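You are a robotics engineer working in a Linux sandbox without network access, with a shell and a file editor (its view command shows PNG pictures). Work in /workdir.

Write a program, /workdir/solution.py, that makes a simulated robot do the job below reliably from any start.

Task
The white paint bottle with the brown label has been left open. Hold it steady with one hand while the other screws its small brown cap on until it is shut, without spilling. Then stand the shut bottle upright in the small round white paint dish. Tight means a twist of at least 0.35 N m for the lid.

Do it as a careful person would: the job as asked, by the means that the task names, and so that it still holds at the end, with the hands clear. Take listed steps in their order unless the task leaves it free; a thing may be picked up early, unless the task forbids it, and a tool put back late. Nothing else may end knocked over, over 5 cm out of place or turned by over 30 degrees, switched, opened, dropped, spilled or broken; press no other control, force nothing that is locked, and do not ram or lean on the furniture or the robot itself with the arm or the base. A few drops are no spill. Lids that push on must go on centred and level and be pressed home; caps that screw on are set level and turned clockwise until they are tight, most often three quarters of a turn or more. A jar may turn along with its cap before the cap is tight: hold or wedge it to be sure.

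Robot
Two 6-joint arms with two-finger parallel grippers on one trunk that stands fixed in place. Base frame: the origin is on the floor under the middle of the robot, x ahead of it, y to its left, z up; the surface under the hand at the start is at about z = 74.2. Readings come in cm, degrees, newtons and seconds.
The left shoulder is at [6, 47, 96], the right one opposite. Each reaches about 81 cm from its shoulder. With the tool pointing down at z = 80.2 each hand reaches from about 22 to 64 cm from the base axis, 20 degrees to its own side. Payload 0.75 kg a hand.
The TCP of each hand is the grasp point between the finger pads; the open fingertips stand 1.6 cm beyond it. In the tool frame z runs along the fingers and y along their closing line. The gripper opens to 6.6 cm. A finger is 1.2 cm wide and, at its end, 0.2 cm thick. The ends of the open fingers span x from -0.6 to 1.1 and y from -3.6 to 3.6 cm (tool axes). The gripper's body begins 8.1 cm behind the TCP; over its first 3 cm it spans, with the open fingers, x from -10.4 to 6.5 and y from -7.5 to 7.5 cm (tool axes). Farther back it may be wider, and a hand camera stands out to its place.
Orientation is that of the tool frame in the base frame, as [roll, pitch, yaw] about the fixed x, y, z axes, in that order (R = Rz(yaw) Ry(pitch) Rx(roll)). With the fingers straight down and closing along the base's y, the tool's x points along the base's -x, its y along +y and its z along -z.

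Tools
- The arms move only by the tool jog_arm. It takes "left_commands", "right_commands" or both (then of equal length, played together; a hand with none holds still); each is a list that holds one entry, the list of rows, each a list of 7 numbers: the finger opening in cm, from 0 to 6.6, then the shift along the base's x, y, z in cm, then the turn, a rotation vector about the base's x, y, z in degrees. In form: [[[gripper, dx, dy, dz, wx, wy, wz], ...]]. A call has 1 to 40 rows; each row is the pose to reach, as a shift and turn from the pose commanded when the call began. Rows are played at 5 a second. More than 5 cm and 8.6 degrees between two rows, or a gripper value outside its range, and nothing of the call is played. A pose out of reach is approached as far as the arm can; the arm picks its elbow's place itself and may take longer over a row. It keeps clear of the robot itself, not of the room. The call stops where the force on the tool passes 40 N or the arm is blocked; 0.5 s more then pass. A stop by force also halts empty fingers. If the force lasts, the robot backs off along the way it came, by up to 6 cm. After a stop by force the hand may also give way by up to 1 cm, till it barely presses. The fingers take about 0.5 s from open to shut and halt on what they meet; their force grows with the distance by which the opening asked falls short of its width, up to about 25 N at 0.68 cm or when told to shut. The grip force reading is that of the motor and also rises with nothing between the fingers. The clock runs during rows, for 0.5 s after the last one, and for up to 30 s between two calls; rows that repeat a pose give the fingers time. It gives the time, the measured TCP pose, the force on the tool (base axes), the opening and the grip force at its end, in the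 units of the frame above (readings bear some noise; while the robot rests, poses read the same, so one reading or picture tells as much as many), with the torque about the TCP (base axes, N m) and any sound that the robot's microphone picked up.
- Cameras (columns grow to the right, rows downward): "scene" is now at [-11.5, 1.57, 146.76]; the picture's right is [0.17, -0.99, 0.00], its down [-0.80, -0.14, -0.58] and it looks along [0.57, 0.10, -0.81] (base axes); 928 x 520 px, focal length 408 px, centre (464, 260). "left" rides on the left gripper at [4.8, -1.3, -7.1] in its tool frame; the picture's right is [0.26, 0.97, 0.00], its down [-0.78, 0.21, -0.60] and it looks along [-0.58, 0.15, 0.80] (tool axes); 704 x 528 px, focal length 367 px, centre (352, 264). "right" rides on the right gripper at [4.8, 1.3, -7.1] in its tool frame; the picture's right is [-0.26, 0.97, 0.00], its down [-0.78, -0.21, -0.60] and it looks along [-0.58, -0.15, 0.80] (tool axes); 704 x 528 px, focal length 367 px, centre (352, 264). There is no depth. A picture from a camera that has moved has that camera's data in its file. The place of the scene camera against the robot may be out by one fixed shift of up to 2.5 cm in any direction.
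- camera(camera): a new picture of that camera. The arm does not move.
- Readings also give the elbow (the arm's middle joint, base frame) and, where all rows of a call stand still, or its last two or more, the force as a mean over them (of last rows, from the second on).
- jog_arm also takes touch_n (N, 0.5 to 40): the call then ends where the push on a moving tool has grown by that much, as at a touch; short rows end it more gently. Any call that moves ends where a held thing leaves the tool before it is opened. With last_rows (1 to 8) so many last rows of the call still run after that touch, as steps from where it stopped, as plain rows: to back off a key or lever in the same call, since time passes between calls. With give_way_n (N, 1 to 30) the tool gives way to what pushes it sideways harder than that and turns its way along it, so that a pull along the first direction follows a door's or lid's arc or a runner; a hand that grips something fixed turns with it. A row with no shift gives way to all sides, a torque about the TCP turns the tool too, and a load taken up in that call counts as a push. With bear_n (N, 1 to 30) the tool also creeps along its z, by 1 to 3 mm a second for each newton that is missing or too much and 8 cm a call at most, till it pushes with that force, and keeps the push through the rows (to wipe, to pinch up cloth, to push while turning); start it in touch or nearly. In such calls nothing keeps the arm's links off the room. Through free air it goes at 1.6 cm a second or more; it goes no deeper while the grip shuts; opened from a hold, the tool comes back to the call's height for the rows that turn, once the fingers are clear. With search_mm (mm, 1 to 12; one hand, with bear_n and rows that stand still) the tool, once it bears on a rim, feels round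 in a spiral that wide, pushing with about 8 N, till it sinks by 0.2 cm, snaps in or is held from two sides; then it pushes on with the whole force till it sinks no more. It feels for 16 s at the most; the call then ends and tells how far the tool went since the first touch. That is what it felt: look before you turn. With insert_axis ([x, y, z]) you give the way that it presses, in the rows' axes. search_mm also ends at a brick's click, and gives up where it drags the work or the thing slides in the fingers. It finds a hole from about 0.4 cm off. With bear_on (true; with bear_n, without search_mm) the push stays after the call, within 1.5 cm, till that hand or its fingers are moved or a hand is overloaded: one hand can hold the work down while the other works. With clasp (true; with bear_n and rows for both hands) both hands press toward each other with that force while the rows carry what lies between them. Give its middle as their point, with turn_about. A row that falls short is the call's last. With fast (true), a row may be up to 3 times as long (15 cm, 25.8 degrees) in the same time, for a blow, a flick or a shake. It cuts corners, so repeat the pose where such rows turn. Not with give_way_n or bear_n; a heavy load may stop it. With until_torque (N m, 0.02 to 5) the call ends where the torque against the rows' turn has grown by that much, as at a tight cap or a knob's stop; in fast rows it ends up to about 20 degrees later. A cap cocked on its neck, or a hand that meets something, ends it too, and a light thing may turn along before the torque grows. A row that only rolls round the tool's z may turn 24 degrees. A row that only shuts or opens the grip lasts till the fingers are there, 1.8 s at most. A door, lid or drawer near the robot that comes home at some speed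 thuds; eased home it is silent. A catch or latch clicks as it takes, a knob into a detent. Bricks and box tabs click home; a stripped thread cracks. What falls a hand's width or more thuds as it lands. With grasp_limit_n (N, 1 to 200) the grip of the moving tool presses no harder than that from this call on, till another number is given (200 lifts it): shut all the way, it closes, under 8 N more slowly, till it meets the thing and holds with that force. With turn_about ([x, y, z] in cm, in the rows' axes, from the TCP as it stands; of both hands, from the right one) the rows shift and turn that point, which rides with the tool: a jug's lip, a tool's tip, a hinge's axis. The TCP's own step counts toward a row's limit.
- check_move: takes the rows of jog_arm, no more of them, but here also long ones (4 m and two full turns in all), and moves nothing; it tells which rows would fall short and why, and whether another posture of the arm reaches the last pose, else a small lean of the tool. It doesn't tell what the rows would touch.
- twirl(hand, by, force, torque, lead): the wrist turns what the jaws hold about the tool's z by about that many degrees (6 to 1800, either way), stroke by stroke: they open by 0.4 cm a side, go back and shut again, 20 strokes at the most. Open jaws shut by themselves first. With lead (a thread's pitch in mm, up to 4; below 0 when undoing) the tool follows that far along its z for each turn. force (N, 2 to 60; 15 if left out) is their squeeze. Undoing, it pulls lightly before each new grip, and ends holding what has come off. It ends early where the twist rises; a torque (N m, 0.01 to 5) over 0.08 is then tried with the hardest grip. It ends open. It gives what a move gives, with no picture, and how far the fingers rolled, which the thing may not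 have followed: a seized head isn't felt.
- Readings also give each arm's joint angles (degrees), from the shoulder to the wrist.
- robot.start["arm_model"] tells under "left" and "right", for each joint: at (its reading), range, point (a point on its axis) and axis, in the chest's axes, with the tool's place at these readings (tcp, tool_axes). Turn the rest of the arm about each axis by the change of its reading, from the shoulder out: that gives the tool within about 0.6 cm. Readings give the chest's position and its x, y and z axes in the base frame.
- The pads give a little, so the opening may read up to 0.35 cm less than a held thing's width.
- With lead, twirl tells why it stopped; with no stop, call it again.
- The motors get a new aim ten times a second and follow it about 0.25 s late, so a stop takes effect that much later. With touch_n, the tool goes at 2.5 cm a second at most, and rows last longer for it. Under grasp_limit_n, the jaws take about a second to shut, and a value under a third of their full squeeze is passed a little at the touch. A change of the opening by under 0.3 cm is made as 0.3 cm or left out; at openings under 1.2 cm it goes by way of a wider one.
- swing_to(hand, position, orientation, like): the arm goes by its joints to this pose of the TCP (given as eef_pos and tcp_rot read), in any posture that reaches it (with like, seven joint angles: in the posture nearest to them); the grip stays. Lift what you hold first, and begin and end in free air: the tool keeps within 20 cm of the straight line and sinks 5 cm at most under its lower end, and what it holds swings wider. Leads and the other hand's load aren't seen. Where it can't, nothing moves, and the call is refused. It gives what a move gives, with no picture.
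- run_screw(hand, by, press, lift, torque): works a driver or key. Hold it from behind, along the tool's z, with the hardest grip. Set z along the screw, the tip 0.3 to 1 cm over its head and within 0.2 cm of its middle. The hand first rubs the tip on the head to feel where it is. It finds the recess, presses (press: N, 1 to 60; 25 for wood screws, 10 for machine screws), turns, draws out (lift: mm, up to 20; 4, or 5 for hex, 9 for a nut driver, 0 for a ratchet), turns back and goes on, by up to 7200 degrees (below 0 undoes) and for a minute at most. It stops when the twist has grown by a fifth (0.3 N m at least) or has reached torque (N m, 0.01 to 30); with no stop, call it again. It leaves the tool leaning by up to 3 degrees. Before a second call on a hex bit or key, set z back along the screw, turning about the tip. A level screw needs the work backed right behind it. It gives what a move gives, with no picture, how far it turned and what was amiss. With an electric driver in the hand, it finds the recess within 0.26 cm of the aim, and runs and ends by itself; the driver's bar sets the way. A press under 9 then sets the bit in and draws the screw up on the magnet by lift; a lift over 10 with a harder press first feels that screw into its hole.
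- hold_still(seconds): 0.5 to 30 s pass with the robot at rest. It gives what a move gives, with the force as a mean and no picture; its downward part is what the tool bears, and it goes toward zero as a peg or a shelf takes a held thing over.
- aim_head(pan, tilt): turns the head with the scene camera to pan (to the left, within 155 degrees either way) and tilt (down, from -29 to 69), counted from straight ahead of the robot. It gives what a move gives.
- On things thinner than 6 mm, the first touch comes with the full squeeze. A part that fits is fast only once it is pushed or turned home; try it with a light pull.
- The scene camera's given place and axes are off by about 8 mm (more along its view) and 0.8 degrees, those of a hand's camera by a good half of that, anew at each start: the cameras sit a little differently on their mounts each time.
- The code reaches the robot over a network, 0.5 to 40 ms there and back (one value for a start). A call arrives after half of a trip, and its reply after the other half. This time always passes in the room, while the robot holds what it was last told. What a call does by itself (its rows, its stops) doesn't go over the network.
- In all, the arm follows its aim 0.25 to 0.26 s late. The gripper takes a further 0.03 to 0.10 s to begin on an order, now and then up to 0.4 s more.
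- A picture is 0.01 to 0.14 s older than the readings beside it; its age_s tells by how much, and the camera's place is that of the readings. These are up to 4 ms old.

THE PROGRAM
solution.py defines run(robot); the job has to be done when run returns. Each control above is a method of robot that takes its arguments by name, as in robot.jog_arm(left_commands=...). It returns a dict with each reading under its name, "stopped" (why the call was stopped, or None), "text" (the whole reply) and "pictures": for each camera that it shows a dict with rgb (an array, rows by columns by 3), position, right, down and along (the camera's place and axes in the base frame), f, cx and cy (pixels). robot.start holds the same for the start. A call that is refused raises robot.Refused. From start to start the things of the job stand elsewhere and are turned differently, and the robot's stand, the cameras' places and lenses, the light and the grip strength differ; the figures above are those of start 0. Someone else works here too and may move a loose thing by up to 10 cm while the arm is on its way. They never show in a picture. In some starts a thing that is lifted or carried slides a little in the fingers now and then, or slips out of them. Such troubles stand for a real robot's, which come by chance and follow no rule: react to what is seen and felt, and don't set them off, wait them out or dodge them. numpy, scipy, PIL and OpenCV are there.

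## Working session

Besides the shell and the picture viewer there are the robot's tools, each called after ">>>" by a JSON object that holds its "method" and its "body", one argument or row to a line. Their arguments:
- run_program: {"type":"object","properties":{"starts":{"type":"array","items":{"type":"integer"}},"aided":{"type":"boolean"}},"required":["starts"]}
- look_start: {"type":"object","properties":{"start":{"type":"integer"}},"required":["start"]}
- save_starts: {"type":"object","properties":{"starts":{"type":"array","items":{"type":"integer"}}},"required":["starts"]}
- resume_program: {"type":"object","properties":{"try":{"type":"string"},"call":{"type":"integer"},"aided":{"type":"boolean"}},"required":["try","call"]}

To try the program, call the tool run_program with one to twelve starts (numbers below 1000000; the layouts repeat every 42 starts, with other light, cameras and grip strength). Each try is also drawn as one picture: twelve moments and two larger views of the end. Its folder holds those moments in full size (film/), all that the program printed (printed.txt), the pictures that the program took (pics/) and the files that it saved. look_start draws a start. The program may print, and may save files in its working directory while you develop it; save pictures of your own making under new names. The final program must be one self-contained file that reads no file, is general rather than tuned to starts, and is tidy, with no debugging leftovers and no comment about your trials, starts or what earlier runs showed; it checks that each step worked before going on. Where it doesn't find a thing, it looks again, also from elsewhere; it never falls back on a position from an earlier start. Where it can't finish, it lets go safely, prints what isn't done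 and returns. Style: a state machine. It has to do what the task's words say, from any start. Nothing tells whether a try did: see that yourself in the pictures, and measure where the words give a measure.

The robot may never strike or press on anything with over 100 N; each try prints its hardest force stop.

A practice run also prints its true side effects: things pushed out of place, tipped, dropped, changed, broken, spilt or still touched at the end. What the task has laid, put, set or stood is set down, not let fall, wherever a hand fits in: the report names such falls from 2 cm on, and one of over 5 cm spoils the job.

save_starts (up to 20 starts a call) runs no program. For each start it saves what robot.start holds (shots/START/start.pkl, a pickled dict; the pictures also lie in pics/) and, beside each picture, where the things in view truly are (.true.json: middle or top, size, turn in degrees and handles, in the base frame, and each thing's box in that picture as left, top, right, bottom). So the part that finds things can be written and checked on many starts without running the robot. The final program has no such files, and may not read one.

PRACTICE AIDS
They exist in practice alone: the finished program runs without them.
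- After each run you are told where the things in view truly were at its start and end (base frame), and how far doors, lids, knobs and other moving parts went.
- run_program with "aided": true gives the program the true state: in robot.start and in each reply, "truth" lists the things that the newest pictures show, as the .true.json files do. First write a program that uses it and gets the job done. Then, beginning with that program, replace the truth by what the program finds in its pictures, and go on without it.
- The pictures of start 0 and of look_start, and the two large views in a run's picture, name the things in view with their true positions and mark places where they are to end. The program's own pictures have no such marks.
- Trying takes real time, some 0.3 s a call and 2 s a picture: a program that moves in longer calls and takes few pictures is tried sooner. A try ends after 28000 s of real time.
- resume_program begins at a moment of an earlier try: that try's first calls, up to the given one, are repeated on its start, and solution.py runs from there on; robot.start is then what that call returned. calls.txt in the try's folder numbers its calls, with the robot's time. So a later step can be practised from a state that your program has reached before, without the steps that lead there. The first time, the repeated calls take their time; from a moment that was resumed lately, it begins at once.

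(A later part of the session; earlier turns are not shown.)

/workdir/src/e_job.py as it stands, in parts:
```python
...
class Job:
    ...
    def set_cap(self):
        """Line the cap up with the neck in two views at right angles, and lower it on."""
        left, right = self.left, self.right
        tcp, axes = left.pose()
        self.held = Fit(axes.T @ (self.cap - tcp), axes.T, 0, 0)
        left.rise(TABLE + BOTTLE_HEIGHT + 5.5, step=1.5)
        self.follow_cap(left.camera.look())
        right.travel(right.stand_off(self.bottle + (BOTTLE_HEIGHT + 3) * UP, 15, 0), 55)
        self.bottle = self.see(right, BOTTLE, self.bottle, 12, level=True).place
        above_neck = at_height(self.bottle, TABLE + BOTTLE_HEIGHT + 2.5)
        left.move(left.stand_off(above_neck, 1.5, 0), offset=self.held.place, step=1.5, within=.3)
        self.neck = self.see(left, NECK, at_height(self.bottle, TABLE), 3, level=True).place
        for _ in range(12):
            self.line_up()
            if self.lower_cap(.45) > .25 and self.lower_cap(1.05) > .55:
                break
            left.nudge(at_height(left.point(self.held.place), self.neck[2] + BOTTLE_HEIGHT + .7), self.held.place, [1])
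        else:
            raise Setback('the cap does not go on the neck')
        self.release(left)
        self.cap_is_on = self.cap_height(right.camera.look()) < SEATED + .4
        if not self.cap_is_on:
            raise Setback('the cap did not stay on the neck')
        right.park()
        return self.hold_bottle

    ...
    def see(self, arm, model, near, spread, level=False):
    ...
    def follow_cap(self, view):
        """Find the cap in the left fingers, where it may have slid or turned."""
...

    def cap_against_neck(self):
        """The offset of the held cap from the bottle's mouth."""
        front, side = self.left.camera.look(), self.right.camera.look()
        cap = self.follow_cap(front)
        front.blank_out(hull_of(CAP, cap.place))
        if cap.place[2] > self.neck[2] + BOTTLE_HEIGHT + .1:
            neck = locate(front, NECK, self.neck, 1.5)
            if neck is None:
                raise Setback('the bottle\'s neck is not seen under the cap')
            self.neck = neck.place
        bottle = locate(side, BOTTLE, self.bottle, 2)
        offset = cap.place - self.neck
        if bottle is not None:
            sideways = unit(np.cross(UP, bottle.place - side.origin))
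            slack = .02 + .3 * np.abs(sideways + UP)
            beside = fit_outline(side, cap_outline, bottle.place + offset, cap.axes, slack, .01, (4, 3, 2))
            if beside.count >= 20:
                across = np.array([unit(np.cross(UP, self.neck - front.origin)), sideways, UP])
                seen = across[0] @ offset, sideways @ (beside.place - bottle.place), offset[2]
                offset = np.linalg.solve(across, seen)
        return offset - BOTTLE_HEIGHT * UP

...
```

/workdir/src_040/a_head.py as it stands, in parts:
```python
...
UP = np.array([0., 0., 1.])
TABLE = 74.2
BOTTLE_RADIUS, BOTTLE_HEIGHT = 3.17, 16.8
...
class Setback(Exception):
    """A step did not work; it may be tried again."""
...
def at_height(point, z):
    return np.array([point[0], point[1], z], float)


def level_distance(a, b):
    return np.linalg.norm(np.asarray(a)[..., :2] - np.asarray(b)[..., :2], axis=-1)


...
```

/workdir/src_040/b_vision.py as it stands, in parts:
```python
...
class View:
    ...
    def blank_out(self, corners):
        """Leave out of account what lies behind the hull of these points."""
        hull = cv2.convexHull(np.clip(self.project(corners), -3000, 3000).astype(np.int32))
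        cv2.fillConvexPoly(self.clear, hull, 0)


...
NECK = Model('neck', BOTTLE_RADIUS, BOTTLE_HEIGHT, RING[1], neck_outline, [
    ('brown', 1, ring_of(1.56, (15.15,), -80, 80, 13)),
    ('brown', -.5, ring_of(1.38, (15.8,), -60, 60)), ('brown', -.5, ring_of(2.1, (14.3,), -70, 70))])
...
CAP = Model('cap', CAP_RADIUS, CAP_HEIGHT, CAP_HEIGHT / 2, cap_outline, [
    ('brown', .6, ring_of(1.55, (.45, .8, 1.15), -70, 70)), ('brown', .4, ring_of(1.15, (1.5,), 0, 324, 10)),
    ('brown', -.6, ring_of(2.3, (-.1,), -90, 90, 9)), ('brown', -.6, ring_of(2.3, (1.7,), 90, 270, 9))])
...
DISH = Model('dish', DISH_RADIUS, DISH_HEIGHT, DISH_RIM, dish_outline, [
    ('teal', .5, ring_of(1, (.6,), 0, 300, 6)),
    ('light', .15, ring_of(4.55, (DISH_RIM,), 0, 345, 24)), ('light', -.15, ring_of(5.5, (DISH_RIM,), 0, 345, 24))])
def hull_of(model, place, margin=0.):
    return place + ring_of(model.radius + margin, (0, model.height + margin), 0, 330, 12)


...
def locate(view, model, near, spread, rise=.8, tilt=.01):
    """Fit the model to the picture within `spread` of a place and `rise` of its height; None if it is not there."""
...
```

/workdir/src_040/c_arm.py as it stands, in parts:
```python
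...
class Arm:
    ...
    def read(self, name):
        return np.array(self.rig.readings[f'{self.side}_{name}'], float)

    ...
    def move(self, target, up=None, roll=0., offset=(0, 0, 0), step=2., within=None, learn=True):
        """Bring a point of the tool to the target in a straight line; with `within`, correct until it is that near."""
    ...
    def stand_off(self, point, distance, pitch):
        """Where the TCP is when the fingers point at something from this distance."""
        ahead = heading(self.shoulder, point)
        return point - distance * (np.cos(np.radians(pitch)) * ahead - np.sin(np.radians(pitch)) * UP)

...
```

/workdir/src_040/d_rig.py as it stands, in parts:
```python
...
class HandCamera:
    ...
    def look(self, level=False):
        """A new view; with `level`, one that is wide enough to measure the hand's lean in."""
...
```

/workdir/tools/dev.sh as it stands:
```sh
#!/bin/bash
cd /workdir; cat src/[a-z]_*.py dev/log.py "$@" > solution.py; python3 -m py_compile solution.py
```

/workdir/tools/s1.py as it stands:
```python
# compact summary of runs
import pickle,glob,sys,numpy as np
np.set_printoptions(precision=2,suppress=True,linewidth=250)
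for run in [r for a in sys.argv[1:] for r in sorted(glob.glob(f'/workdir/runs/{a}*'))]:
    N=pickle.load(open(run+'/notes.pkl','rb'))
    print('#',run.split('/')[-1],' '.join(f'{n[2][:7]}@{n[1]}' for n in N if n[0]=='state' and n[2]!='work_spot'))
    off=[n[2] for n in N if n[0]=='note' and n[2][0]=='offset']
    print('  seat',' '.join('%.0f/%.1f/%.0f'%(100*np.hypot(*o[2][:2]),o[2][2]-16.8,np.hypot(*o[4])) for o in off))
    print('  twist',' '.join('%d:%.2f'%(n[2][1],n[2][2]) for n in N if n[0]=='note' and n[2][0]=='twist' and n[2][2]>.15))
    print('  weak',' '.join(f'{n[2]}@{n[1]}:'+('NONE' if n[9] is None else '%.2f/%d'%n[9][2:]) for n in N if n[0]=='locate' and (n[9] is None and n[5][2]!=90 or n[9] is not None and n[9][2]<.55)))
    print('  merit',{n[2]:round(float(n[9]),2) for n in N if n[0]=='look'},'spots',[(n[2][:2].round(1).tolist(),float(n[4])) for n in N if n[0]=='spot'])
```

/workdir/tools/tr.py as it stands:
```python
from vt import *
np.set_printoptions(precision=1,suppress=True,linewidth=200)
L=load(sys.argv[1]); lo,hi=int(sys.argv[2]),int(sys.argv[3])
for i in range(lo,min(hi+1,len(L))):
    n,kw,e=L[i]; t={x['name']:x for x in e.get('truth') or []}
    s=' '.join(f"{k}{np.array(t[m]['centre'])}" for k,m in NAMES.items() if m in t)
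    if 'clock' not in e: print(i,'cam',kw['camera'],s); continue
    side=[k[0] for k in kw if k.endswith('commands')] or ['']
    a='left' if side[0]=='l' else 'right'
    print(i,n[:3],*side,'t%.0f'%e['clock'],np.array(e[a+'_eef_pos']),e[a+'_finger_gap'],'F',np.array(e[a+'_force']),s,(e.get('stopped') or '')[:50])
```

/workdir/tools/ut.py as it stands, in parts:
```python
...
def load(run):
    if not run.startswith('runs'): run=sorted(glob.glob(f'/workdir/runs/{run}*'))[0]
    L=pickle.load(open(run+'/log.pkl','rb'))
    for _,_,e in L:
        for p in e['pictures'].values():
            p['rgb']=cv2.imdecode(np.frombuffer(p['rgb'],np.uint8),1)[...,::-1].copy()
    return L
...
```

>>> {"method": "run_program", "body": {
  "starts": [244,250,251,252,253,254,255,256,257,258,259,260],
  "aided": true
}}

```text
start 244: the program ran to its end; ended at 314 s after 175 calls; force stops 0; side effects: none; picture: runs/042_start244/film.png
truly, at the start (base frame, cm): sepia wash bottle middle [45.8, 12.5, 82.6], turned 147.0 degrees; paint dish middle [39.2, 1.3, 75.4], turned 149.0 degrees; flatbed scanner scan button middle [44.0, -22.8, 83.5], slid to -0.0 (shut 0.0, open 0.2); lid middle [58.0, 12.8, 75.0], turned -45.0 degrees
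truly, at the end (base frame, cm): sepia wash bottle middle [39.4, 1.6, 83.0], turned 125.0 degrees; paint dish middle [39.2, 1.3, 75.4], turned 149.0 degrees; flatbed scanner scan button middle [44.0, -22.8, 83.5], slid to -0.0 (shut 0.0, open 0.2); lid middle [39.4, 1.6, 91.0], turned 28.0 degrees
truly, parts that move: flatbed scanner scan button slides from 0 (shut) to 2 (open) mm: -0 at the start, -0 to -0 on the way, -0 at the end; scanner lid turns from 0 (shut) to 80 (open) degrees: -0 at the start, -0 to -0 on the way, -0 at the end
FAKED dish [39.2  1.  74.2] -> [31.  -2.8 74.2]

start 250: the program ran to its end; ended at 403 s after 229 calls; force stops 0; side effects: none; picture: runs/042_start250/film.png
truly, at the start (base frame, cm): sepia wash bottle middle [49.6, -6.9, 82.6], turned -92.0 degrees; paint dish middle [38.3, -13.4, 75.4], turned 141.0 degrees; flatbed scanner scan button middle [44.0, -22.8, 83.5], slid to -0.0 (shut 0.0, open 0.2); lid middle [58.0, 12.7, 75.0], turned -45.0 degrees
truly, at the end (base frame, cm): sepia wash bottle middle [38.4, -13.1, 83.0], turned -109.0 degrees; paint dish middle [38.3, -13.4, 75.4], turned 141.0 degrees; lid middle [38.4, -13.1, 91.0], turned -3.0 degrees; flatbed scanner scan button middle [44.0, -22.8, 83.5], slid to -0.0 (shut 0.0, open 0.2)
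truly, parts that move: flatbed scanner scan button slides from 0 (shut) to 2 (open) mm: -0 at the start, -0 to -0 on the way, -0 at the end; scanner lid turns from 0 (shut) to 80 (open) degrees: -0 at the start, -0 to -0 on the way, -0 at the end
FAKED dish [ 37.7 -12.7  74.2] -> [38.3 -3.7 74.2]
stand_in_dish: the right fingers have lost their hold

start 251: the program ran to its end; ended at 252 s after 147 calls; force stops 0; side effects: none; picture: runs/042_start251/film.png
truly, at the start (base frame, cm): sepia wash bottle middle [42.7, -8.5, 82.6], turned 80.0 degrees; paint dish middle [35.6, -24.6, 75.4], turned -173.0 degrees; flatbed scanner scan button middle [44.0, -29.8, 83.5], slid to -0.0 (shut 0.0, open 0.2); lid middle [58.0, 5.7, 75.0], turned -45.0 degrees; scanner lid middle [71.3, -31.7, 85.0], turned to -0.0 degrees (shut 0.0, open 80.0)
truly, at the end (base frame, cm): sepia wash bottle middle [35.5, -24.4, 83.0], turned 70.0 degrees; paint dish middle [35.6, -24.6, 75.4], turned -173.0 degrees; lid middle [35.5, -24.4, 91.0], turned 25.0 degrees; flatbed scanner scan button middle [44.0, -29.8, 83.5], slid to -0.0 (shut 0.0, open 0.2)
truly, parts that move: flatbed scanner scan button slides from 0 (shut) to 2 (open) mm: -0 at the start, -0 to -0 on the way, -0 at the end; scanner lid turns from 0 (shut) to 80 (open) degrees: -0 at the start, -0 to -0 on the way, -0 at the end
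FAKED dish [ 34.8 -25.7  74.2] -> [ 28.1 -19.7  74.2]

start 252: the program ran to its end; ended at 317 s after 184 calls; force stops 0; side effects: none; picture: runs/042_start252/film.png
truly, at the start (base frame, cm): sepia wash bottle middle [48.2, 7.7, 82.6], turned -91.0 degrees; paint dish middle [27.5, -11.2, 75.4], turned -59.0 degrees; flatbed scanner scan button middle [44.0, -22.8, 83.5], slid to -0.0 (shut 0.0, open 0.2); lid middle [58.0, 12.8, 75.0], turned -45.0 degrees
truly, at the end (base frame, cm): sepia wash bottle middle [27.6, -11.1, 83.0], turned -103.0 degrees; paint dish middle [27.5, -11.2, 75.4], turned -59.0 degrees; lid middle [27.6, -11.1, 91.0], turned 30.0 degrees; flatbed scanner scan button middle [44.0, -22.8, 83.5], slid to -0.0 (shut 0.0, open 0.2)
truly, parts that move: flatbed scanner scan button slides from 0 (shut) to 2 (open) mm: -0 at the start, -0 to -0 on the way, -0 at the end; scanner lid turns from 0 (shut) to 80 (open) degrees: -0 at the start, -0 to -0 on the way, -0 at the end
FAKED dish [ 26.7 -12.   74.2] -> [29.8 -3.6 74.2]

start 253: the program ran to its end; ended at 322 s after 186 calls; force stops 0; side effects: none; picture: runs/042_start253/film.png
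truly, at the start (base frame, cm): sepia wash bottle middle [44.3, -7.2, 82.6], turned 82.0 degrees; paint dish middle [30.1, -13.9, 75.4], turned 178.0 degrees; flatbed scanner scan button middle [40.4, -26.3, 83.5], slid to -0.0 (shut 0.0, open 0.2); lid middle [54.4, 9.2, 75.0], turned -45.0 degrees; scanner lid middle [67.8, -28.2, 85.0], turned to -0.0 degrees (shut 0.0, open 80.0)
truly, at the end (base frame, cm): sepia wash bottle middle [30.1, -13.8, 83.0], turned 81.0 degrees; paint dish middle [30.1, -13.9, 75.4], turned 178.0 degrees; lid middle [30.1, -13.8, 91.0], turned 35.0 degrees; flatbed scanner scan button middle [40.4, -26.3, 83.5], slid to -0.0 (shut 0.0, open 0.2)
truly, parts that move: flatbed scanner scan button slides from 0 (shut) to 2 (open) mm: -0 at the start, -0 to -0 on the way, -0 at the end; scanner lid turns from 0 (shut) to 80 (open) degrees: -0 at the start, -0 to -0 on the way, -0 at the end
FAKED dish [ 30.  -14.   74.2] -> [27.5 -5.4 74.2]

start 254: the program ran to its end; ended at 505 s after 263 calls; force stops 0; side effects: none; picture: runs/042_start254/film.png
truly, at the start (base frame, cm): sepia wash bottle middle [48.0, -1.9, 82.6], turned -117.0 degrees; paint dish middle [35.7, -15.3, 75.4], turned 37.0 degrees; lid middle [50.9, 5.7, 75.0], turned -45.0 degrees; flatbed scanner scan button middle [36.9, -29.8, 83.5], slid to -0.0 (shut 0.0, open 0.2)
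truly, at the end (base frame, cm): sepia wash bottle middle [35.7, -15.2, 83.0], turned -132.0 degrees; paint dish middle [35.7, -15.3, 75.4], turned 37.0 degrees; lid middle [35.7, -15.2, 91.0], turned 33.0 degrees; flatbed scanner scan button middle [36.9, -29.8, 83.5], slid to -0.0 (shut 0.0, open 0.2); scanner lid middle [64.3, -31.7, 85.0], turned to -0.0 degrees (shut 0.0, open 80.0)
truly, parts that move: flatbed scanner scan button slides from 0 (shut) to 2 (open) mm: -0 at the start, -0 to -0 on the way, -0 at the end; scanner lid turns from 0 (shut) to 80 (open) degrees: -0 at the start, -0 to -0 on the way, -0 at the end
FAKED cap [50.7  5.7 74.2] -> [56.5 12.5 74.2]
set_cap: the left camera does not see the neck where it was
stand_in_dish: the bottle slides in the fingers

start 255: the program ran to its end; ended at 406 s after 242 calls; force stops 0; side effects: none; picture: runs/042_start255/film.png
truly, at the start (base frame, cm): sepia wash bottle middle [38.3, -0.2, 82.6], turned -14.0 degrees; paint dish middle [29.2, -18.7, 75.4], turned -85.0 degrees; flatbed scanner scan button middle [40.4, -26.3, 83.5], slid to -0.0 (shut 0.0, open 0.2); lid middle [54.4, 9.2, 75.0], turned -45.0 degrees; scanner lid middle [67.8, -28.2, 85.0], turned to -0.0 degrees (shut 0.0, open 80.0)
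truly, at the end (base frame, cm): sepia wash bottle middle [29.3, -18.5, 83.0], turned -22.0 degrees; paint dish middle [29.2, -18.7, 75.4], turned -85.0 degrees; lid middle [29.3, -18.5, 91.0], turned 30.0 degrees; flatbed scanner scan button middle [40.4, -26.3, 83.5], slid to -0.0 (shut 0.0, open 0.2)
truly, parts that move: flatbed scanner scan button slides from 0 (shut) to 2 (open) mm: -0 at the start, -0 to -0 on the way, -0 at the end; scanner lid turns from 0 (shut) to 80 (open) degrees: -0 at the start, -0 to -0 on the way, -0 at the end
FAKED dish [ 28.7 -19.2  74.2] -> [ 27.6 -10.3  74.2]
bring_bottle: the bottle slides in the fingers
stand_in_dish: the bottle slides in the fingers

start 256: the program ran to its end; ended at 310 s after 176 calls; force stops 0; side effects: none; picture: runs/042_start256/film.png
truly, at the start (base frame, cm): sepia wash bottle middle [47.9, -4.9, 82.6], turned -54.0 degrees; paint dish middle [24.9, -15.4, 75.4], turned 56.0 degrees; flatbed scanner scan button middle [36.9, -29.8, 83.5], slid to -0.0 (shut 0.0, open 0.2); lid middle [50.9, 5.7, 75.0], turned -45.0 degrees; scanner lid middle [64.3, -31.7, 85.0], turned to -0.0 degrees (shut 0.0, open 80.0)
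truly, at the end (base frame, cm): sepia wash bottle middle [24.9, -15.3, 83.0], turned -60.0 degrees; paint dish middle [24.9, -15.4, 75.4], turned 56.0 degrees; lid middle [24.9, -15.3, 91.0], turned 38.0 degrees; flatbed scanner scan button middle [36.9, -29.8, 83.5], slid to -0.0 (shut 0.0, open 0.2); scanner lid middle [64.3, -31.7, 85.0], turned to -0.0 degrees (shut 0.0, open 80.0)
truly, parts that move: flatbed scanner scan button slides from 0 (shut) to 2 (open) mm: -0 at the start, -0 to -0 on the way, -0 at the end; scanner lid turns from 0 (shut) to 80 (open) degrees: -0 at the start, -0 to -0 on the way, -0 at the end
FAKED cap [51.   6.  74.2] -> [42.   5.1 74.2]

start 257: the program ran to its end; ended at 302 s after 172 calls; force stops 0; side effects: none; picture: runs/042_start257/film.png
truly, at the start (base frame, cm): sepia wash bottle middle [52.7, 2.1, 82.6], turned 53.0 degrees; paint dish middle [24.5, -8.1, 75.4], turned -92.0 degrees; flatbed scanner scan button middle [26.3, -33.4, 83.5], slid to -0.0 (shut 0.0, open 0.2); lid middle [40.3, 2.1, 75.0], turned -45.0 degrees; scanner lid middle [53.7, -35.3, 85.0], turned to -0.0 degrees (shut 0.0, open 80.0)
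truly, at the end (base frame, cm): sepia wash bottle middle [24.6, -7.7, 83.0], turned 50.0 degrees; paint dish middle [24.5, -8.1, 75.4], turned -92.0 degrees; flatbed scanner scan button middle [26.3, -33.4, 83.5], slid to -0.0 (shut 0.0, open 0.2); lid middle [24.6, -7.7, 91.0], turned 41.0 degrees; scanner lid middle [53.7, -35.3, 85.0], turned to -0.0 degrees (shut 0.0, open 80.0)
truly, parts that move: flatbed scanner scan button slides from 0 (shut) to 2 (open) mm: -0 at the start, -0 to -0 on the way, -0 at the end; scanner lid turns from 0 (shut) to 80 (open) degrees: -0 at the start, -0 to -0 on the way, -0 at the end; printer paper drawer slides from 0 (shut) to 306 (open) mm: 0 at the start, 0 to 0 on the way, 0 at the end; printer power switch turns from -7 (shut) to 7 (open) degrees: 7 at the start, 7 to 7 on the way, 7 at the end; printer print button slides from 0 (shut) to 2 (open) mm: -0 at the start, -0 to -0 on the way, -0 at the end
FAKED dish [23.2 -8.3 74.2] -> [ 31.7 -11.4  74.2]
bring_bottle: there is no free spot that both hands reach

start 258: the program ran to its end; ended at 300 s after 170 calls; force stops 0; side effects: none; picture: runs/042_start258/film.png
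truly, at the start (base frame, cm): sepia wash bottle middle [53.2, 6.9, 82.6], turned -90.0 degrees; paint dish middle [30.7, -7.5, 75.4], turned -37.0 degrees; flatbed scanner scan button middle [44.0, -22.8, 83.5], slid to -0.0 (shut 0.0, open 0.2); lid middle [58.0, 12.7, 75.0], turned -45.0 degrees
truly, at the end (base frame, cm): sepia wash bottle middle [30.6, -7.4, 83.0], turned -102.0 degrees; paint dish middle [30.7, -7.5, 75.4], turned -37.0 degrees; lid middle [30.6, -7.4, 91.0], turned 36.0 degrees; flatbed scanner scan button middle [44.0, -22.8, 83.5], slid to -0.0 (shut 0.0, open 0.2)
truly, parts that move: flatbed scanner scan button slides from 0 (shut) to 2 (open) mm: -0 at the start, -0 to -0 on the way, -0 at the end; scanner lid turns from 0 (shut) to 80 (open) degrees: -0 at the start, -0 to -0 on the way, -0 at the end
FAKED dish [30.  -8.2 74.2] -> [ 24.5 -15.3  74.2]

start 259: the program ran to its end; ended at 321 s after 187 calls; force stops 0; side effects: none; picture: runs/042_start259/film.png
truly, at the start (base frame, cm): sepia wash bottle middle [57.1, -0.5, 82.6], turned 149.0 degrees; paint dish middle [28.1, -14.4, 75.4], turned -162.0 degrees; flatbed scanner scan button middle [40.5, -26.3, 83.5], slid to -0.0 (shut 0.0, open 0.2); scanner lid middle [67.8, -28.2, 85.0], turned to -0.0 degrees (shut 0.0, open 80.0); lid middle [54.4, 9.2, 75.0], turned -45.0 degrees
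truly, at the end (base frame, cm): sepia wash bottle middle [28.3, -13.9, 83.0], turned 136.0 degrees; paint dish middle [28.1, -14.4, 75.4], turned -162.0 degrees; lid middle [28.3, -13.9, 91.0], turned 37.0 degrees; flatbed scanner scan button middle [40.5, -26.3, 83.5], slid to -0.0 (shut 0.0, open 0.2)
truly, parts that move: flatbed scanner scan button slides from 0 (shut) to 2 (open) mm: -0 at the start, -0 to -0 on the way, -0 at the end; scanner lid turns from 0 (shut) to 80 (open) degrees: -0 at the start, -0 to -0 on the way, -0 at the end
FAKED dish [ 27.6 -14.2  74.2] -> [33.2 -7.2 74.2]

start 260: the program ran to its end; ended at 301 s after 165 calls; force stops 0; side effects: none; picture: runs/042_start260/film.png
truly, at the start (base frame, cm): sepia wash bottle middle [51.0, 0.5, 82.6], turned 125.0 degrees; paint dish middle [44.3, -17.4, 75.4], turned -54.0 degrees; flatbed scanner scan button middle [47.5, -26.3, 83.5], slid to -0.0 (shut 0.0, open 0.2); lid middle [61.5, 9.2, 75.0], turned -45.0 degrees
truly, at the end (base frame, cm): sepia wash bottle middle [44.3, -17.3, 83.0], turned 98.0 degrees; paint dish middle [44.3, -17.4, 75.4], turned -54.0 degrees; lid middle [44.3, -17.3, 91.0], turned -2.0 degrees; flatbed scanner scan button middle [47.5, -26.3, 83.5], slid to -0.0 (shut 0.0, open 0.2)
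truly, parts that move: flatbed scanner scan button slides from 0 (shut) to 2 (open) mm: -0 at the start, -0 to -0 on the way, -0 at the end; scanner lid turns from 0 (shut) to 80 (open) degrees: -0 at the start, -0 to -0 on the way, -0 at the end
FAKED cap [61.2  9.5 74.2] -> [64.1  1.  74.2]
```

```bash
cd /workdir/tools && python3 s1.py 042_start254; python3 - <<'EOF'
from vt import *
import os
np.set_printoptions(precision=1,suppress=True,linewidth=220)
for r in sorted(glob.glob('/workdir/runs/042*')):
    N=pickle.load(open(r+'/notes.pkl','rb')); st=None; out=[]
    for n in N:
        if n[0]=='state' and n[2]!='work_spot': st=n[2]
        if n[0]=='locate' and st=='bring_bottle' and n[2] in('dish','cap'):
            f=n[9]; m=DISH if n[2]=='dish' else CAP
            if f is None: out.append(n[2]+' NONE'); continue
            sight=f[0]+m.mark*UP-n[3]; p=f[0]+sight*(TABLE-f[0][2])/sight[2]
            out.append('%s %.1f (%.2f)'%(n[2],-1 if n[10] is None else level_distance(p,n[10]),f[2]))
    print(r[-8:],out)
N=pickle.load(open('/workdir/runs/042_start254/notes.pkl','rb'))
print([(n[1],n[2],n[5],n[10]) for n in N if n[0]=='locate' and n[9] is None])
EOF
```

```text
# 042_start254 survey@0 bring_b@9 fetch_c@32 set_cap@42 let_go@49 survey@63 bring_b@72 fetch_c@72 set_cap@82 hold_bo@116 screw_c@127 stand_i@179 let_go@200 survey@207 stand_i@216 finish@262
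  seat 25/2.3/1 8/1.0/0 3/0.3/0 9/-0.3/1 10/-0.9/1
  twist 118:0.49 123:0.66
  weak cap@9:NONE cap@20:NONE neck@49:NONE cap@72:NONE
  merit {'left': 0.9, 'right': 0.92} spots [([37.0, -4.0], 1.0), ([37.0, -4.0], 1.0), ([37.5, -4.9], 1.0)]
start244 ['dish 0.4 (1.00)', 'cap NONE']
start250 ['dish 0.9 (1.00)', 'cap 1.4 (0.80)']
start251 []
start252 ['dish 1.2 (1.00)', 'cap NONE']
start253 ['dish 0.1 (1.00)', 'cap 0.6 (0.80)']
start254 ['dish 0.5 (1.00)', 'cap NONE']
start255 ['dish 0.7 (0.97)', 'cap 0.5 (0.69)']
start256 ['dish 0.6 (0.81)', 'cap NONE']
start257 ['dish 1.3 (0.76)', 'cap 0.8 (0.80)']
start258 ['dish 1.0 (1.00)', 'cap NONE']
start259 ['dish 0.6 (1.00)', 'cap NONE']
start260 ['dish 0.6 (1.00)', 'cap NONE']
[(9, 'cap', array([47.9, -2. , 90. ]), array([50.9,  5.7, 74.2])), (20, 'cap', array([56.5, 12.5, 74.2]), array([50.9,  5.7, 74.2])), (49, 'neck', array([37.7, -5.7, 74.2]), array([37.5, -4.7, 74.2])), (72, 'cap', array([37.5, -4.9, 90. ]), array([50.9,  5.5, 74.2]))]
```

```bash
cd /workdir/tools && python3 l1.py 042_start254:49:neck 042_start254:47:bottle 042_start254:89:neck; python3 tr.py 042_start254 40 64
```

```text
042_start254:49:neck None near [37.74 -5.67 74.2 ] cands [array([39.99, -8.52, 73.4 ]), array([39.24, -7.62, 74.6 ]), array([40.44, -7.17, 74.6 ])]
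   direct [38.04 -6.05 73.34] 0.09836065573770492 6
042_start254:47:bottle (array([37.74, -5.67, 74.06]), np.float64(0.7875), 63) near [37.  -4.  74.2] cands [array([38.2, -5.2, 73.8]), array([37.4, -6. , 74.6]), array([36.2, -6.4, 75. ])]
042_start254:89:neck (array([37.19, -4.42, 74.71]), np.float64(0.8085106382978723), 38) near [37.74 -5.65 74.2 ] cands [array([37.14, -4.45, 75.  ]), array([39.99, -8.5 , 73.4 ]), array([39.24, -7.75, 74.6 ])]
40 cam left b[37.5 -4.7 82.6] c[50.9  5.7 75. ] d[ 35.7 -15.3  75.4]
41 jog l t84 [50.9  5.4 76.4] 6.57 F [ 7.  -6.3 -1.4] b[37.5 -4.7 82.6] c[50.9  5.7 75. ] d[ 35.7 -15.3  75.4] 
42 jog l t88 [50.9  5.5 76.4] 3.23 F [-3.7  3.3  0.7] b[37.5 -4.7 82.6] c[50.9  5.7 75. ] d[ 35.7 -15.3  75.4] 
43 jog l t93 [51.   5.5 95.8] 3.23 F [ 1.4 -1.2 -3.1] b[37.5 -4.7 82.6] c[51.   5.7 94.5] d[ 35.7 -15.3  75.4] 
44 cam left b[37.5 -4.7 82.6] c[51.   5.7 94.5] d[ 35.7 -15.3  75.4]
45 jog r t96 [ 28.2 -16.2 100.4] 6.61 F [ 1.3  3.4 -1.3] b[37.5 -4.7 82.6] c[51.   5.7 94.6] d[ 35.7 -15.3  75.4] 
46 jog r t99 [ 28.2 -16.2  94. ] 6.61 F [ 0.4 -0.6 -5. ] b[37.5 -4.7 82.6] c[51.   5.7 94.6] d[ 35.7 -15.3  75.4] 
47 cam right b[37.5 -4.7 82.6] c[51.   5.7 94.6] d[ 35.7 -15.3  75.4]
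48 jog l t104 [37.3 -4.8 95.4] 3.23 F [-0.7  3.1 -0.9] b[37.5 -4.7 82.6] c[37.3 -4.6 94. ] d[ 35.7 -15.3  75.4] 
49 cam left b[37.5 -4.7 82.6] c[37.3 -4.6 94. ] d[ 35.7 -15.3  75.4]
50 jog r t106 [ 28.2 -16.1  94.1] 6.61 F [-0.1  0.1 -3.9] b[37.5 -4.7 82.6] c[37.3 -4.6 94.1] d[ 35.7 -15.3  75.4] 
51 jog r t111 [ 26.7 -18.6  99.2] 6.61 F [2.3 1.7 3.2] b[37.5 -4.7 82.6] c[37.3 -4.7 94.1] d[ 35.7 -15.3  75.4] 
52 jog r t112 [ 26.6 -18.6  99.2] 6.61 F [3.  1.7 1.8] b[37.5 -4.7 82.6] c[37.3 -4.7 94.1] d[ 35.7 -15.3  75.4] 
53 jog r t116 [ 28.1 -30.8 106.4] 6.61 F [ 0.7  2.  -0.5] b[37.5 -4.7 82.6] c[37.3 -4.7 94.1] d[ 35.7 -15.3  75.4] 
54 jog l t118 [37.2 -4.9 96.9] 3.23 F [-3.2  5.4 -4.5] b[37.5 -4.7 82.6] c[37.3 -4.8 95.5] d[ 35.7 -15.3  75.4] 
55 jog l t124 [50.8  5.4 97.2] 3.23 F [ 3.7 -2.7  1. ] b[37.5 -4.7 82.6] c[50.8  5.6 95.8] d[ 35.7 -15.3  75.4] 
56 jog l t133 [50.7  5.4 86.7] 3.23 F [ 3.3 -4.1  5.1] b[37.5 -4.7 82.6] c[50.7  5.6 85.4] d[ 35.7 -15.3  75.4] 
57 jog l t141 [50.9  5.2 76.2] 3.19 F [-13.8  13.8   9.5] b[37.5 -4.7 82.6] c[50.9  5.5 75. ] d[ 35.7 -15.3  75.4] 
58 jog l t143 [50.9  5.1 76.3] 3.19 F [ 3.5 -4.   0.2] b[37.5 -4.7 82.6] c[50.9  5.4 75. ] d[ 35.7 -15.3  75.4] 
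59 jog l t145 [50.9  5.1 76.3] 4.14 F [-2.8  2.6 -0.1] b[37.5 -4.7 82.6] c[50.9  5.5 75. ] d[ 35.7 -15.3  75.4] 
60 jog l t150 [49.1  6.8 80.9] 4.14 F [ 3.8 -3.6 -2.9] b[37.5 -4.7 82.6] c[50.9  5.5 75. ] d[ 35.7 -15.3  75.4] 
61 jog l t153 [49.1  6.8 80.9] 6.61 F [-2.1  0.  -1.2] b[37.5 -4.7 82.6] c[50.9  5.5 75. ] d[ 35.7 -15.3  75.4] 
62 jog l t157 [ 49.    6.9 100.1] 6.61 F [ 3.  -1.8 -0.5] b[37.5 -4.7 82.6] c[50.9  5.5 75. ] d[ 35.7 -15.3  75.4] 
63 jog l t162 [ 27.8  30.8 106.9] 6.61 F [-3.6  3.9 -5.9] b[37.5 -4.7 82.6] d[ 35.7 -15.3  75.4] 
64 swi  t163 [ 28.  -30.8 106.5] 6.61 F [-0.4  0.3  4.3] b[37.5 -4.7 82.6] d[ 35.7 -15.3  75.4] 
```

View /workdir/view/a.png

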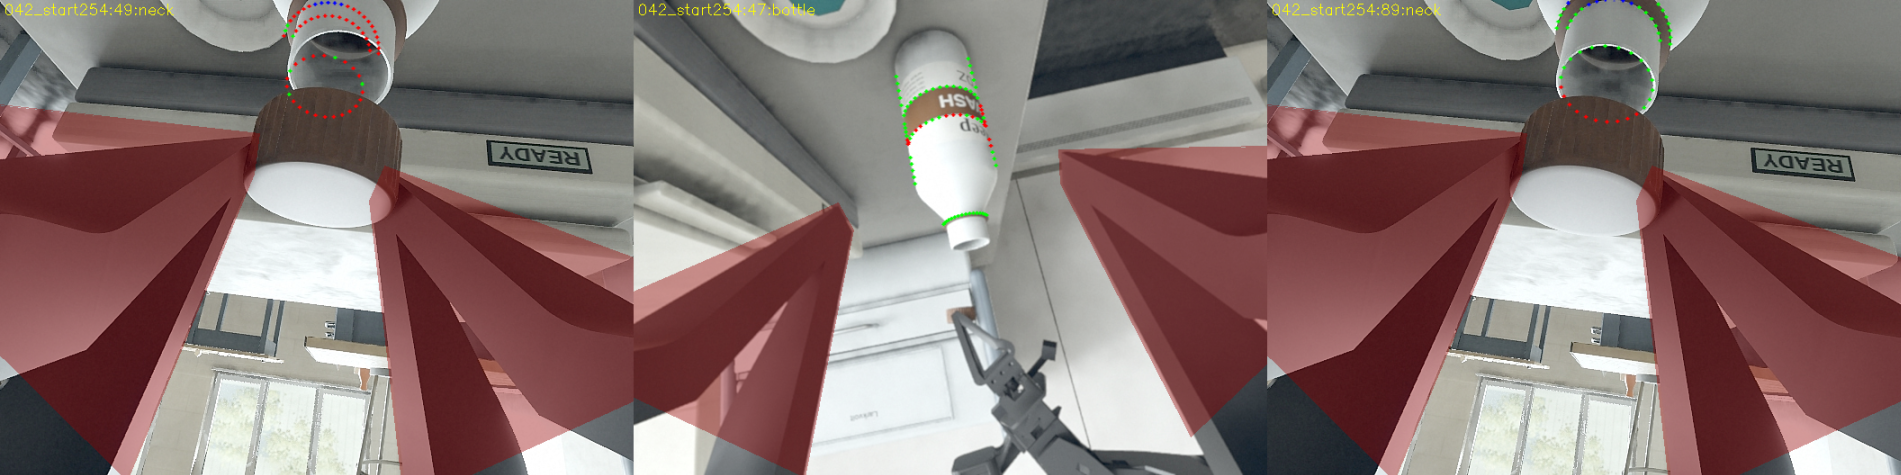

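```bash
cd /workdir && python3 - <<'EOF'
def sub(path, old, new, n=1):
    s = open(path).read()
    assert s.count(old) == n, (path, old, s.count(old))
    open(path, 'w').write(s.replace(old, new))
E='src/e_job.py'
sub(E,'''        above_neck = at_height(self.bottle, TABLE + BOTTLE_HEIGHT + 2.5)
        left.move(left.stand_off(above_neck, 1.5, 0), offset=self.held.place, step=1.5, within=.3)
        self.neck = self.see(left, NECK, at_height(self.bottle, TABLE), 3, level=True).place
''','''        self.neck = at_height(self.bottle, TABLE)
        above_neck = self.neck + (BOTTLE_HEIGHT + 2.5) * UP
        left.move(left.stand_off(above_neck, 2.5, 0), offset=self.held.place, step=1.5, within=.3)
        view = left.camera.look(level=True)
        self.follow_neck(view, self.follow_cap(view), 3)
''')
sub(E,'''        front.blank_out(hull_of(CAP, cap.place))
        if cap.place[2] > self.neck[2] + BOTTLE_HEIGHT + .1:
            neck = locate(front, NECK, self.neck, 1.5)
            if neck is None:
                raise Setback('the bottle\\'s neck is not seen under the cap')
            self.neck = neck.place
''','''        if cap.place[2] > self.neck[2] + BOTTLE_HEIGHT + .1:
            self.follow_neck(front, cap, 1.5)
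''')
sub(E,'''    def cap_against_neck(self):''','''    def follow_neck(self, view, cap, spread):
        view.blank_out(hull_of(CAP, cap.place))
        neck = locate(view, NECK, self.neck, spread)
        if neck is None:
            raise Setback('the bottle\\'s neck is not seen under the cap')
        self.neck = neck.place

    def cap_against_neck(self):''')
EOF
tools/dev.sh && echo ok; sed -n 108,135p src/e_job.py
```

```text
ok
            self.cap = self.see(left, CAP, self.cap, spread, level=distance > 5).place
        left.move(self.cap + .45 * UP, pitched(pitch), offset=FINGER_CORNER, step=.6, within=.12)
        self.take(left, 2 * CAP_RADIUS, is_heavy=False)
        return self.set_cap

    def set_cap(self):
        """Line the cap up with the neck in two views at right angles, and lower it on."""
        left, right = self.left, self.right
        tcp, axes = left.pose()
        self.held = Fit(axes.T @ (self.cap - tcp), axes.T, 0, 0)
        left.rise(TABLE + BOTTLE_HEIGHT + 5.5, step=1.5)
        self.follow_cap(left.camera.look())
        right.travel(right.stand_off(self.bottle + (BOTTLE_HEIGHT + 3) * UP, 15, 0), 55)
        self.bottle = self.see(right, BOTTLE, self.bottle, 12, level=True).place
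        self.neck = at_height(self.bottle, TABLE)
        above_neck = self.neck + (BOTTLE_HEIGHT + 2.5) * UP
        left.move(left.stand_off(above_neck, 2.5, 0), offset=self.held.place, step=1.5, within=.3)
        view = left.camera.look(level=True)
        self.follow_neck(view, self.follow_cap(view), 3)
        for _ in range(12):
            self.line_up()
            if self.lower_cap(.45) > .25 and self.lower_cap(1.05) > .55:
                break
            left.nudge(at_height(left.point(self.held.place), self.neck[2] + BOTTLE_HEIGHT + .7), self.held.place, [1])
        else:
            raise Setback('the cap does not go on the neck')
        self.release(left)
        self.cap_is_on = self.cap_height(right.camera.look()) < SEATED + .4
```

>>> {"method": "run_program", "body": {
  "starts": [254,261,262,263,264,265,266,267,268,269,270,271],
  "aided": true
}}

```text
start 254: the program ran to its end; ended at 383 s after 216 calls; force stops 0; side effects: none; picture: runs/043_start254/film.png
truly, at the start (base frame, cm): sepia wash bottle middle [48.0, -1.9, 82.6], turned -117.0 degrees; paint dish middle [35.7, -15.3, 75.4], turned 37.0 degrees; lid middle [50.9, 5.7, 75.0], turned -45.0 degrees; flatbed scanner scan button middle [36.9, -29.8, 83.5], slid to -0.0 (shut 0.0, open 0.2)
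truly, at the end (base frame, cm): sepia wash bottle middle [35.8, -15.0, 83.0], turned -119.0 degrees; paint dish middle [35.7, -15.3, 75.4], turned 37.0 degrees; lid middle [35.8, -15.0, 91.0], turned 26.0 degrees; flatbed scanner scan button middle [36.9, -29.8, 83.5], slid to -0.0 (shut 0.0, open 0.2); scanner lid middle [64.3, -31.7, 85.0], turned to -0.0 degrees (shut 0.0, open 80.0)
truly, parts that move: flatbed scanner scan button slides from 0 (shut) to 2 (open) mm: -0 at the start, -0 to -0 on the way, -0 at the end; scanner lid turns from 0 (shut) to 80 (open) degrees: -0 at the start, -0 to -0 on the way, -0 at the end
bring_bottle: the bottle slides in the fingers

start 261: the program ran to its end; ended at 301 s after 170 calls; force stops 0; side effects: none; picture: runs/043_start261/film.png
truly, at the start (base frame, cm): sepia wash bottle middle [54.7, 3.4, 82.6], turned 138.0 degrees; paint dish middle [36.7, -23.1, 75.4], turned 119.0 degrees; flatbed scanner scan button middle [47.5, -26.3, 83.5], slid to -0.0 (shut 0.0, open 0.2); lid middle [61.5, 9.2, 75.0], turned -45.0 degrees
truly, at the end (base frame, cm): sepia wash bottle middle [36.7, -23.2, 83.0], turned 110.0 degrees; paint dish middle [36.7, -23.1, 75.4], turned 118.0 degrees; lid middle [36.7, -23.2, 91.0], turned 12.0 degrees; flatbed scanner scan button middle [47.5, -26.3, 83.5], slid to -0.0 (shut 0.0, open 0.2)
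truly, parts that move: flatbed scanner scan button slides from 0 (shut) to 2 (open) mm: -0 at the start, -0 to -0 on the way, -0 at the end; scanner lid turns from 0 (shut) to 80 (open) degrees: -0 at the start, -0 to -0 on the way, -0 at the end

start 262: the program ran to its end; ended at 362 s after 199 calls; force stops 0; side effects: none; picture: runs/043_start262/film.png
truly, at the start (base frame, cm): sepia wash bottle middle [49.1, 13.9, 82.6], turned -38.0 degrees; paint dish middle [39.3, -7.2, 75.4], turned -51.0 degrees; flatbed scanner scan button middle [44.0, -22.8, 83.5], slid to -0.0 (shut 0.0, open 0.2)
truly, at the end (base frame, cm): sepia wash bottle middle [39.5, -7.1, 83.0], turned -80.0 degrees; paint dish middle [39.3, -7.2, 75.4], turned -51.0 degrees; flatbed scanner scan button middle [44.0, -22.8, 83.5], slid to -0.0 (shut 0.0, open 0.2); lid middle [39.5, -7.1, 91.0], turned 5.0 degrees
truly, parts that move: flatbed scanner scan button slides from 0 (shut) to 2 (open) mm: -0 at the start, -0 to -0 on the way, -0 at the end; scanner lid turns from 0 (shut) to 80 (open) degrees: -0 at the start, -0 to -0 on the way, -0 at the end
bring_bottle: the bottle slides in the fingers

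start 263: the program ran to its end; ended at 293 s after 164 calls; force stops 0; side effects: none; picture: runs/043_start263/film.png
truly, at the start (base frame, cm): sepia wash bottle middle [37.7, 0.2, 82.6], turned -97.0 degrees; paint dish middle [32.9, -15.9, 75.4], turned -65.0 degrees; flatbed scanner scan button middle [36.9, -29.8, 83.5], slid to -0.0 (shut 0.0, open 0.2); lid middle [50.9, 5.7, 75.0], turned -45.0 degrees; scanner lid middle [64.3, -31.7, 85.0], turned to -0.0 degrees (shut 0.0, open 80.0)
truly, at the end (base frame, cm): sepia wash bottle middle [32.9, -15.5, 83.0], turned -107.0 degrees; paint dish middle [32.9, -15.9, 75.4], turned -65.0 degrees; lid middle [32.9, -15.5, 91.0], turned 30.0 degrees; flatbed scanner scan button middle [36.9, -29.8, 83.5], slid to -0.0 (shut 0.0, open 0.2); scanner lid middle [64.3, -31.7, 85.0], turned to -0.0 degrees (shut 0.0, open 80.0)
truly, parts that move: flatbed scanner scan button slides from 0 (shut) to 2 (open) mm: -0 at the start, -0 to -0 on the way, -0 at the end; scanner lid turns from 0 (shut) to 80 (open) degrees: -0 at the start, -0 to -0 on the way, -0 at the end

start 264: the program ran to its end; ended at 371 s after 211 calls; force stops 0; side effects: none; picture: runs/043_start264/film.png
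truly, at the start (base frame, cm): sepia wash bottle middle [53.2, 5.4, 82.6], turned 144.0 degrees; paint dish middle [35.6, 0.4, 75.4], turned 52.0 degrees; flatbed scanner scan button middle [44.0, -22.8, 83.5], slid to -0.0 (shut 0.0, open 0.2); lid middle [58.0, 12.7, 75.0], turned -45.0 degrees; scanner lid middle [71.3, -24.7, 85.0], turned to -0.0 degrees (shut 0.0, open 80.0)
truly, at the end (base frame, cm): sepia wash bottle middle [35.5, 0.2, 83.0], turned 142.0 degrees; paint dish middle [35.6, 0.4, 75.4], turned 52.0 degrees; flatbed scanner scan button middle [44.0, -22.8, 83.5], slid to -0.0 (shut 0.0, open 0.2); lid middle [35.5, 0.2, 91.0], turned 48.0 degrees
truly, parts that move: flatbed scanner scan button slides from 0 (shut) to 2 (open) mm: -0 at the start, -0 to -0 on the way, -0 at the end; scanner lid turns from 0 (shut) to 80 (open) degrees: -0 at the start, -0 to -0 on the way, -0 at the end
stand_in_dish: the bottle slides in the fingers

start 265: the program ran to its end; ended at 318 s after 178 calls; force stops 0; side effects: none; picture: runs/043_start265/film.png
truly, at the start (base frame, cm): sepia wash bottle middle [45.4, 10.6, 82.6], turned 121.0 degrees; paint dish middle [35.2, -11.3, 75.4], turned -166.0 degrees; flatbed scanner scan button middle [40.4, -26.3, 83.5], slid to -0.0 (shut 0.0, open 0.2); lid middle [54.4, 9.2, 75.0], turned -45.0 degrees; scanner lid middle [67.8, -28.2, 85.0], turned to -0.0 degrees (shut 0.0, open 80.0)
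truly, at the end (base frame, cm): sepia wash bottle middle [35.2, -11.3, 83.0], turned 94.0 degrees; paint dish middle [35.2, -11.3, 75.4], turned -166.0 degrees; lid middle [35.2, -11.3, 91.0], turned 24.0 degrees; flatbed scanner scan button middle [40.4, -26.3, 83.5], slid to -0.0 (shut 0.0, open 0.2)
truly, parts that move: flatbed scanner scan button slides from 0 (shut) to 2 (open) mm: -0 at the start, -0 to -0 on the way, -0 at the end; scanner lid turns from 0 (shut) to 80 (open) degrees: -0 at the start, -0 to -0 on the way, -0 at the end

start 266: the program ran to its end; ended at 300 s after 169 calls; force stops 0; side effects: none; picture: runs/043_start266/film.png
truly, at the start (base frame, cm): sepia wash bottle middle [44.2, -4.7, 82.6], turned -83.0 degrees; paint dish middle [36.5, -18.0, 75.4], turned -100.0 degrees; flatbed scanner scan button middle [36.9, -29.8, 83.5], slid to -0.0 (shut 0.0, open 0.2); lid middle [50.9, 5.7, 75.0], turned -45.0 degrees; scanner lid middle [64.3, -31.7, 85.0], turned to -0.0 degrees (shut 0.0, open 80.0)
truly, at the end (base frame, cm): sepia wash bottle middle [36.7, -17.6, 83.0], turned -91.0 degrees; paint dish middle [36.5, -18.0, 75.4], turned -100.0 degrees; lid middle [36.7, -17.6, 91.0], turned 33.0 degrees; flatbed scanner scan button middle [36.9, -29.8, 83.5], slid to -0.0 (shut 0.0, open 0.2); scanner lid middle [64.3, -31.7, 85.0], turned to -0.0 degrees (shut 0.0, open 80.0)
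truly, parts that move: flatbed scanner scan button slides from 0 (shut) to 2 (open) mm: -0 at the start, -0 to -0 on the way, -0 at the end; scanner lid turns from 0 (shut) to 80 (open) degrees: -0 at the start, -0 to -0 on the way, -0 at the end

start 267: the program ran to its end; ended at 310 s after 180 calls; force stops 0; side effects: none; picture: runs/043_start267/film.png
truly, at the start (base frame, cm): sepia wash bottle middle [50.5, -4.9, 82.6], turned -145.0 degrees; paint dish middle [31.1, -5.8, 75.4], turned -41.0 degrees; flatbed scanner scan button middle [40.4, -26.3, 83.5], slid to -0.0 (shut 0.0, open 0.2)
truly, at the end (base frame, cm): sepia wash bottle middle [31.1, -5.6, 83.0], turned -142.0 degrees; paint dish middle [31.1, -5.8, 75.4], turned -41.0 degrees; flatbed scanner scan button middle [40.4, -26.3, 83.5], slid to -0.0 (shut 0.0, open 0.2); lid middle [31.1, -5.6, 91.0], turned 44.0 degrees
truly, parts that move: flatbed scanner scan button slides from 0 (shut) to 2 (open) mm: -0 at the start, -0 to -0 on the way, -0 at the end; scanner lid turns from 0 (shut) to 80 (open) degrees: -0 at the start, -0 to -0 on the way, -0 at the end

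start 268: the program ran to its end; ended at 317 s after 179 calls; force stops 0; side effects: none; picture: runs/043_start268/film.png
truly, at the start (base frame, cm): sepia wash bottle middle [64.2, 13.7, 82.6], turned -178.0 degrees; paint dish middle [33.5, -5.1, 75.4], turned -79.0 degrees; flatbed scanner scan button middle [40.4, -26.3, 83.5], slid to -0.0 (shut 0.0, open 0.2); lid middle [54.4, 9.2, 75.0], turned -45.0 degrees; scanner lid middle [67.8, -28.2, 85.0], turned to -0.0 degrees (shut 0.0, open 80.0)
truly, at the end (base frame, cm): sepia wash bottle middle [33.6, -4.9, 83.0], turned 172.0 degrees; paint dish middle [33.5, -5.1, 75.4], turned -79.0 degrees; flatbed scanner scan button middle [40.4, -26.3, 83.5], slid to -0.0 (shut 0.0, open 0.2); lid middle [33.6, -4.9, 91.0], turned 7.0 degrees; scanner lid middle [67.8, -28.2, 85.0], turned to -0.0 degrees (shut 0.0, open 80.0)
truly, parts that move: flatbed scanner scan button slides from 0 (shut) to 2 (open) mm: -0 at the start, -0 to -0 on the way, -0 at the end; scanner lid turns from 0 (shut) to 80 (open) degrees: -0 at the start, -0 to -0 on the way, -0 at the end; printer paper drawer slides from 0 (shut) to 306 (open) mm: 0 at the start, 0 to 0 on the way, 0 at the end

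start 269: the program ran to its end; ended at 291 s after 162 calls; force stops 0; side effects: none; picture: runs/043_start269/film.png
truly, at the start (base frame, cm): sepia wash bottle middle [44.0, 8.3, 82.6], turned 146.0 degrees; paint dish middle [35.4, -7.8, 75.4], turned 5.0 degrees; flatbed scanner scan button middle [36.9, -29.8, 83.5], slid to -0.0 (shut 0.0, open 0.2); lid middle [50.9, 5.7, 75.0], turned -45.0 degrees
truly, at the end (base frame, cm): sepia wash bottle middle [35.4, -7.7, 83.0], turned 137.0 degrees; paint dish middle [35.4, -7.8, 75.4], turned 5.0 degrees; flatbed scanner scan button middle [36.9, -29.8, 83.5], slid to -0.0 (shut 0.0, open 0.2); lid middle [35.4, -7.7, 91.0], turned 24.0 degrees; scanner lid middle [64.3, -31.7, 85.0], turned to -0.0 degrees (shut 0.0, open 80.0)
truly, parts that move: flatbed scanner scan button slides from 0 (shut) to 2 (open) mm: -0 at the start, -0 to -0 on the way, -0 at the end; scanner lid turns from 0 (shut) to 80 (open) degrees: -0 at the start, -0 to -0 on the way, -0 at the end

start 270: the program ran to its end; ended at 324 s after 187 calls; force stops 0; side effects: none; picture: runs/043_start270/film.png
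truly, at the start (base frame, cm): sepia wash bottle middle [34.9, 0.2, 82.6], turned 175.0 degrees; paint dish middle [32.7, -18.4, 75.4], turned 54.0 degrees; flatbed scanner scan button middle [40.5, -26.3, 83.5], slid to -0.0 (shut 0.0, open 0.2); lid middle [54.4, 9.2, 75.0], turned -45.0 degrees; scanner lid middle [67.8, -28.2, 85.0], turned to -0.0 degrees (shut 0.0, open 80.0)
truly, at the end (base frame, cm): sepia wash bottle middle [32.7, -18.2, 83.0], turned 155.0 degrees; paint dish middle [32.7, -18.4, 75.4], turned 54.0 degrees; lid middle [32.7, -18.2, 91.0], turned 2.0 degrees; flatbed scanner scan button middle [40.5, -26.3, 83.5], slid to -0.0 (shut 0.0, open 0.2)
truly, parts that move: flatbed scanner scan button slides from 0 (shut) to 2 (open) mm: -0 at the start, -0 to -0 on the way, -0 at the end; scanner lid turns from 0 (shut) to 80 (open) degrees: -0 at the start, -0 to -0 on the way, -0 at the end
stand_in_dish: the bottle slides in the fingers

start 271: the program ran to its end; ended at 400 s after 228 calls; force stops 0; side effects: none; picture: runs/043_start271/film.png
truly, at the start (base frame, cm): sepia wash bottle middle [64.4, 11.8, 82.6], turned -131.0 degrees; paint dish middle [46.8, -11.2, 75.4], turned -105.0 degrees; flatbed scanner scan button middle [44.0, -29.8, 83.5], slid to -0.0 (shut 0.0, open 0.2); lid middle [58.0, 5.7, 75.0], turned -45.0 degrees
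truly, at the end (base frame, cm): sepia wash bottle middle [46.8, -11.1, 83.0], turned -172.0 degrees; paint dish middle [46.8, -11.2, 75.4], turned -106.0 degrees; flatbed scanner scan button middle [44.0, -29.8, 83.5], slid to -0.0 (shut 0.0, open 0.2); lid middle [46.8, -11.1, 91.0], turned 4.0 degrees
truly, parts that move: flatbed scanner scan button slides from 0 (shut) to 2 (open) mm: -0 at the start, -0 to -0 on the way, -0 at the end; printer paper drawer slides from 0 (shut) to 306 (open) mm: 0 at the start, 0 to 0 on the way, 0 at the end; scanner lid turns from 0 (shut) to 80 (open) degrees: -0 at the start, -0 to -0 on the way, -0 at the end
bring_bottle: the bottle slides in the fingers
```

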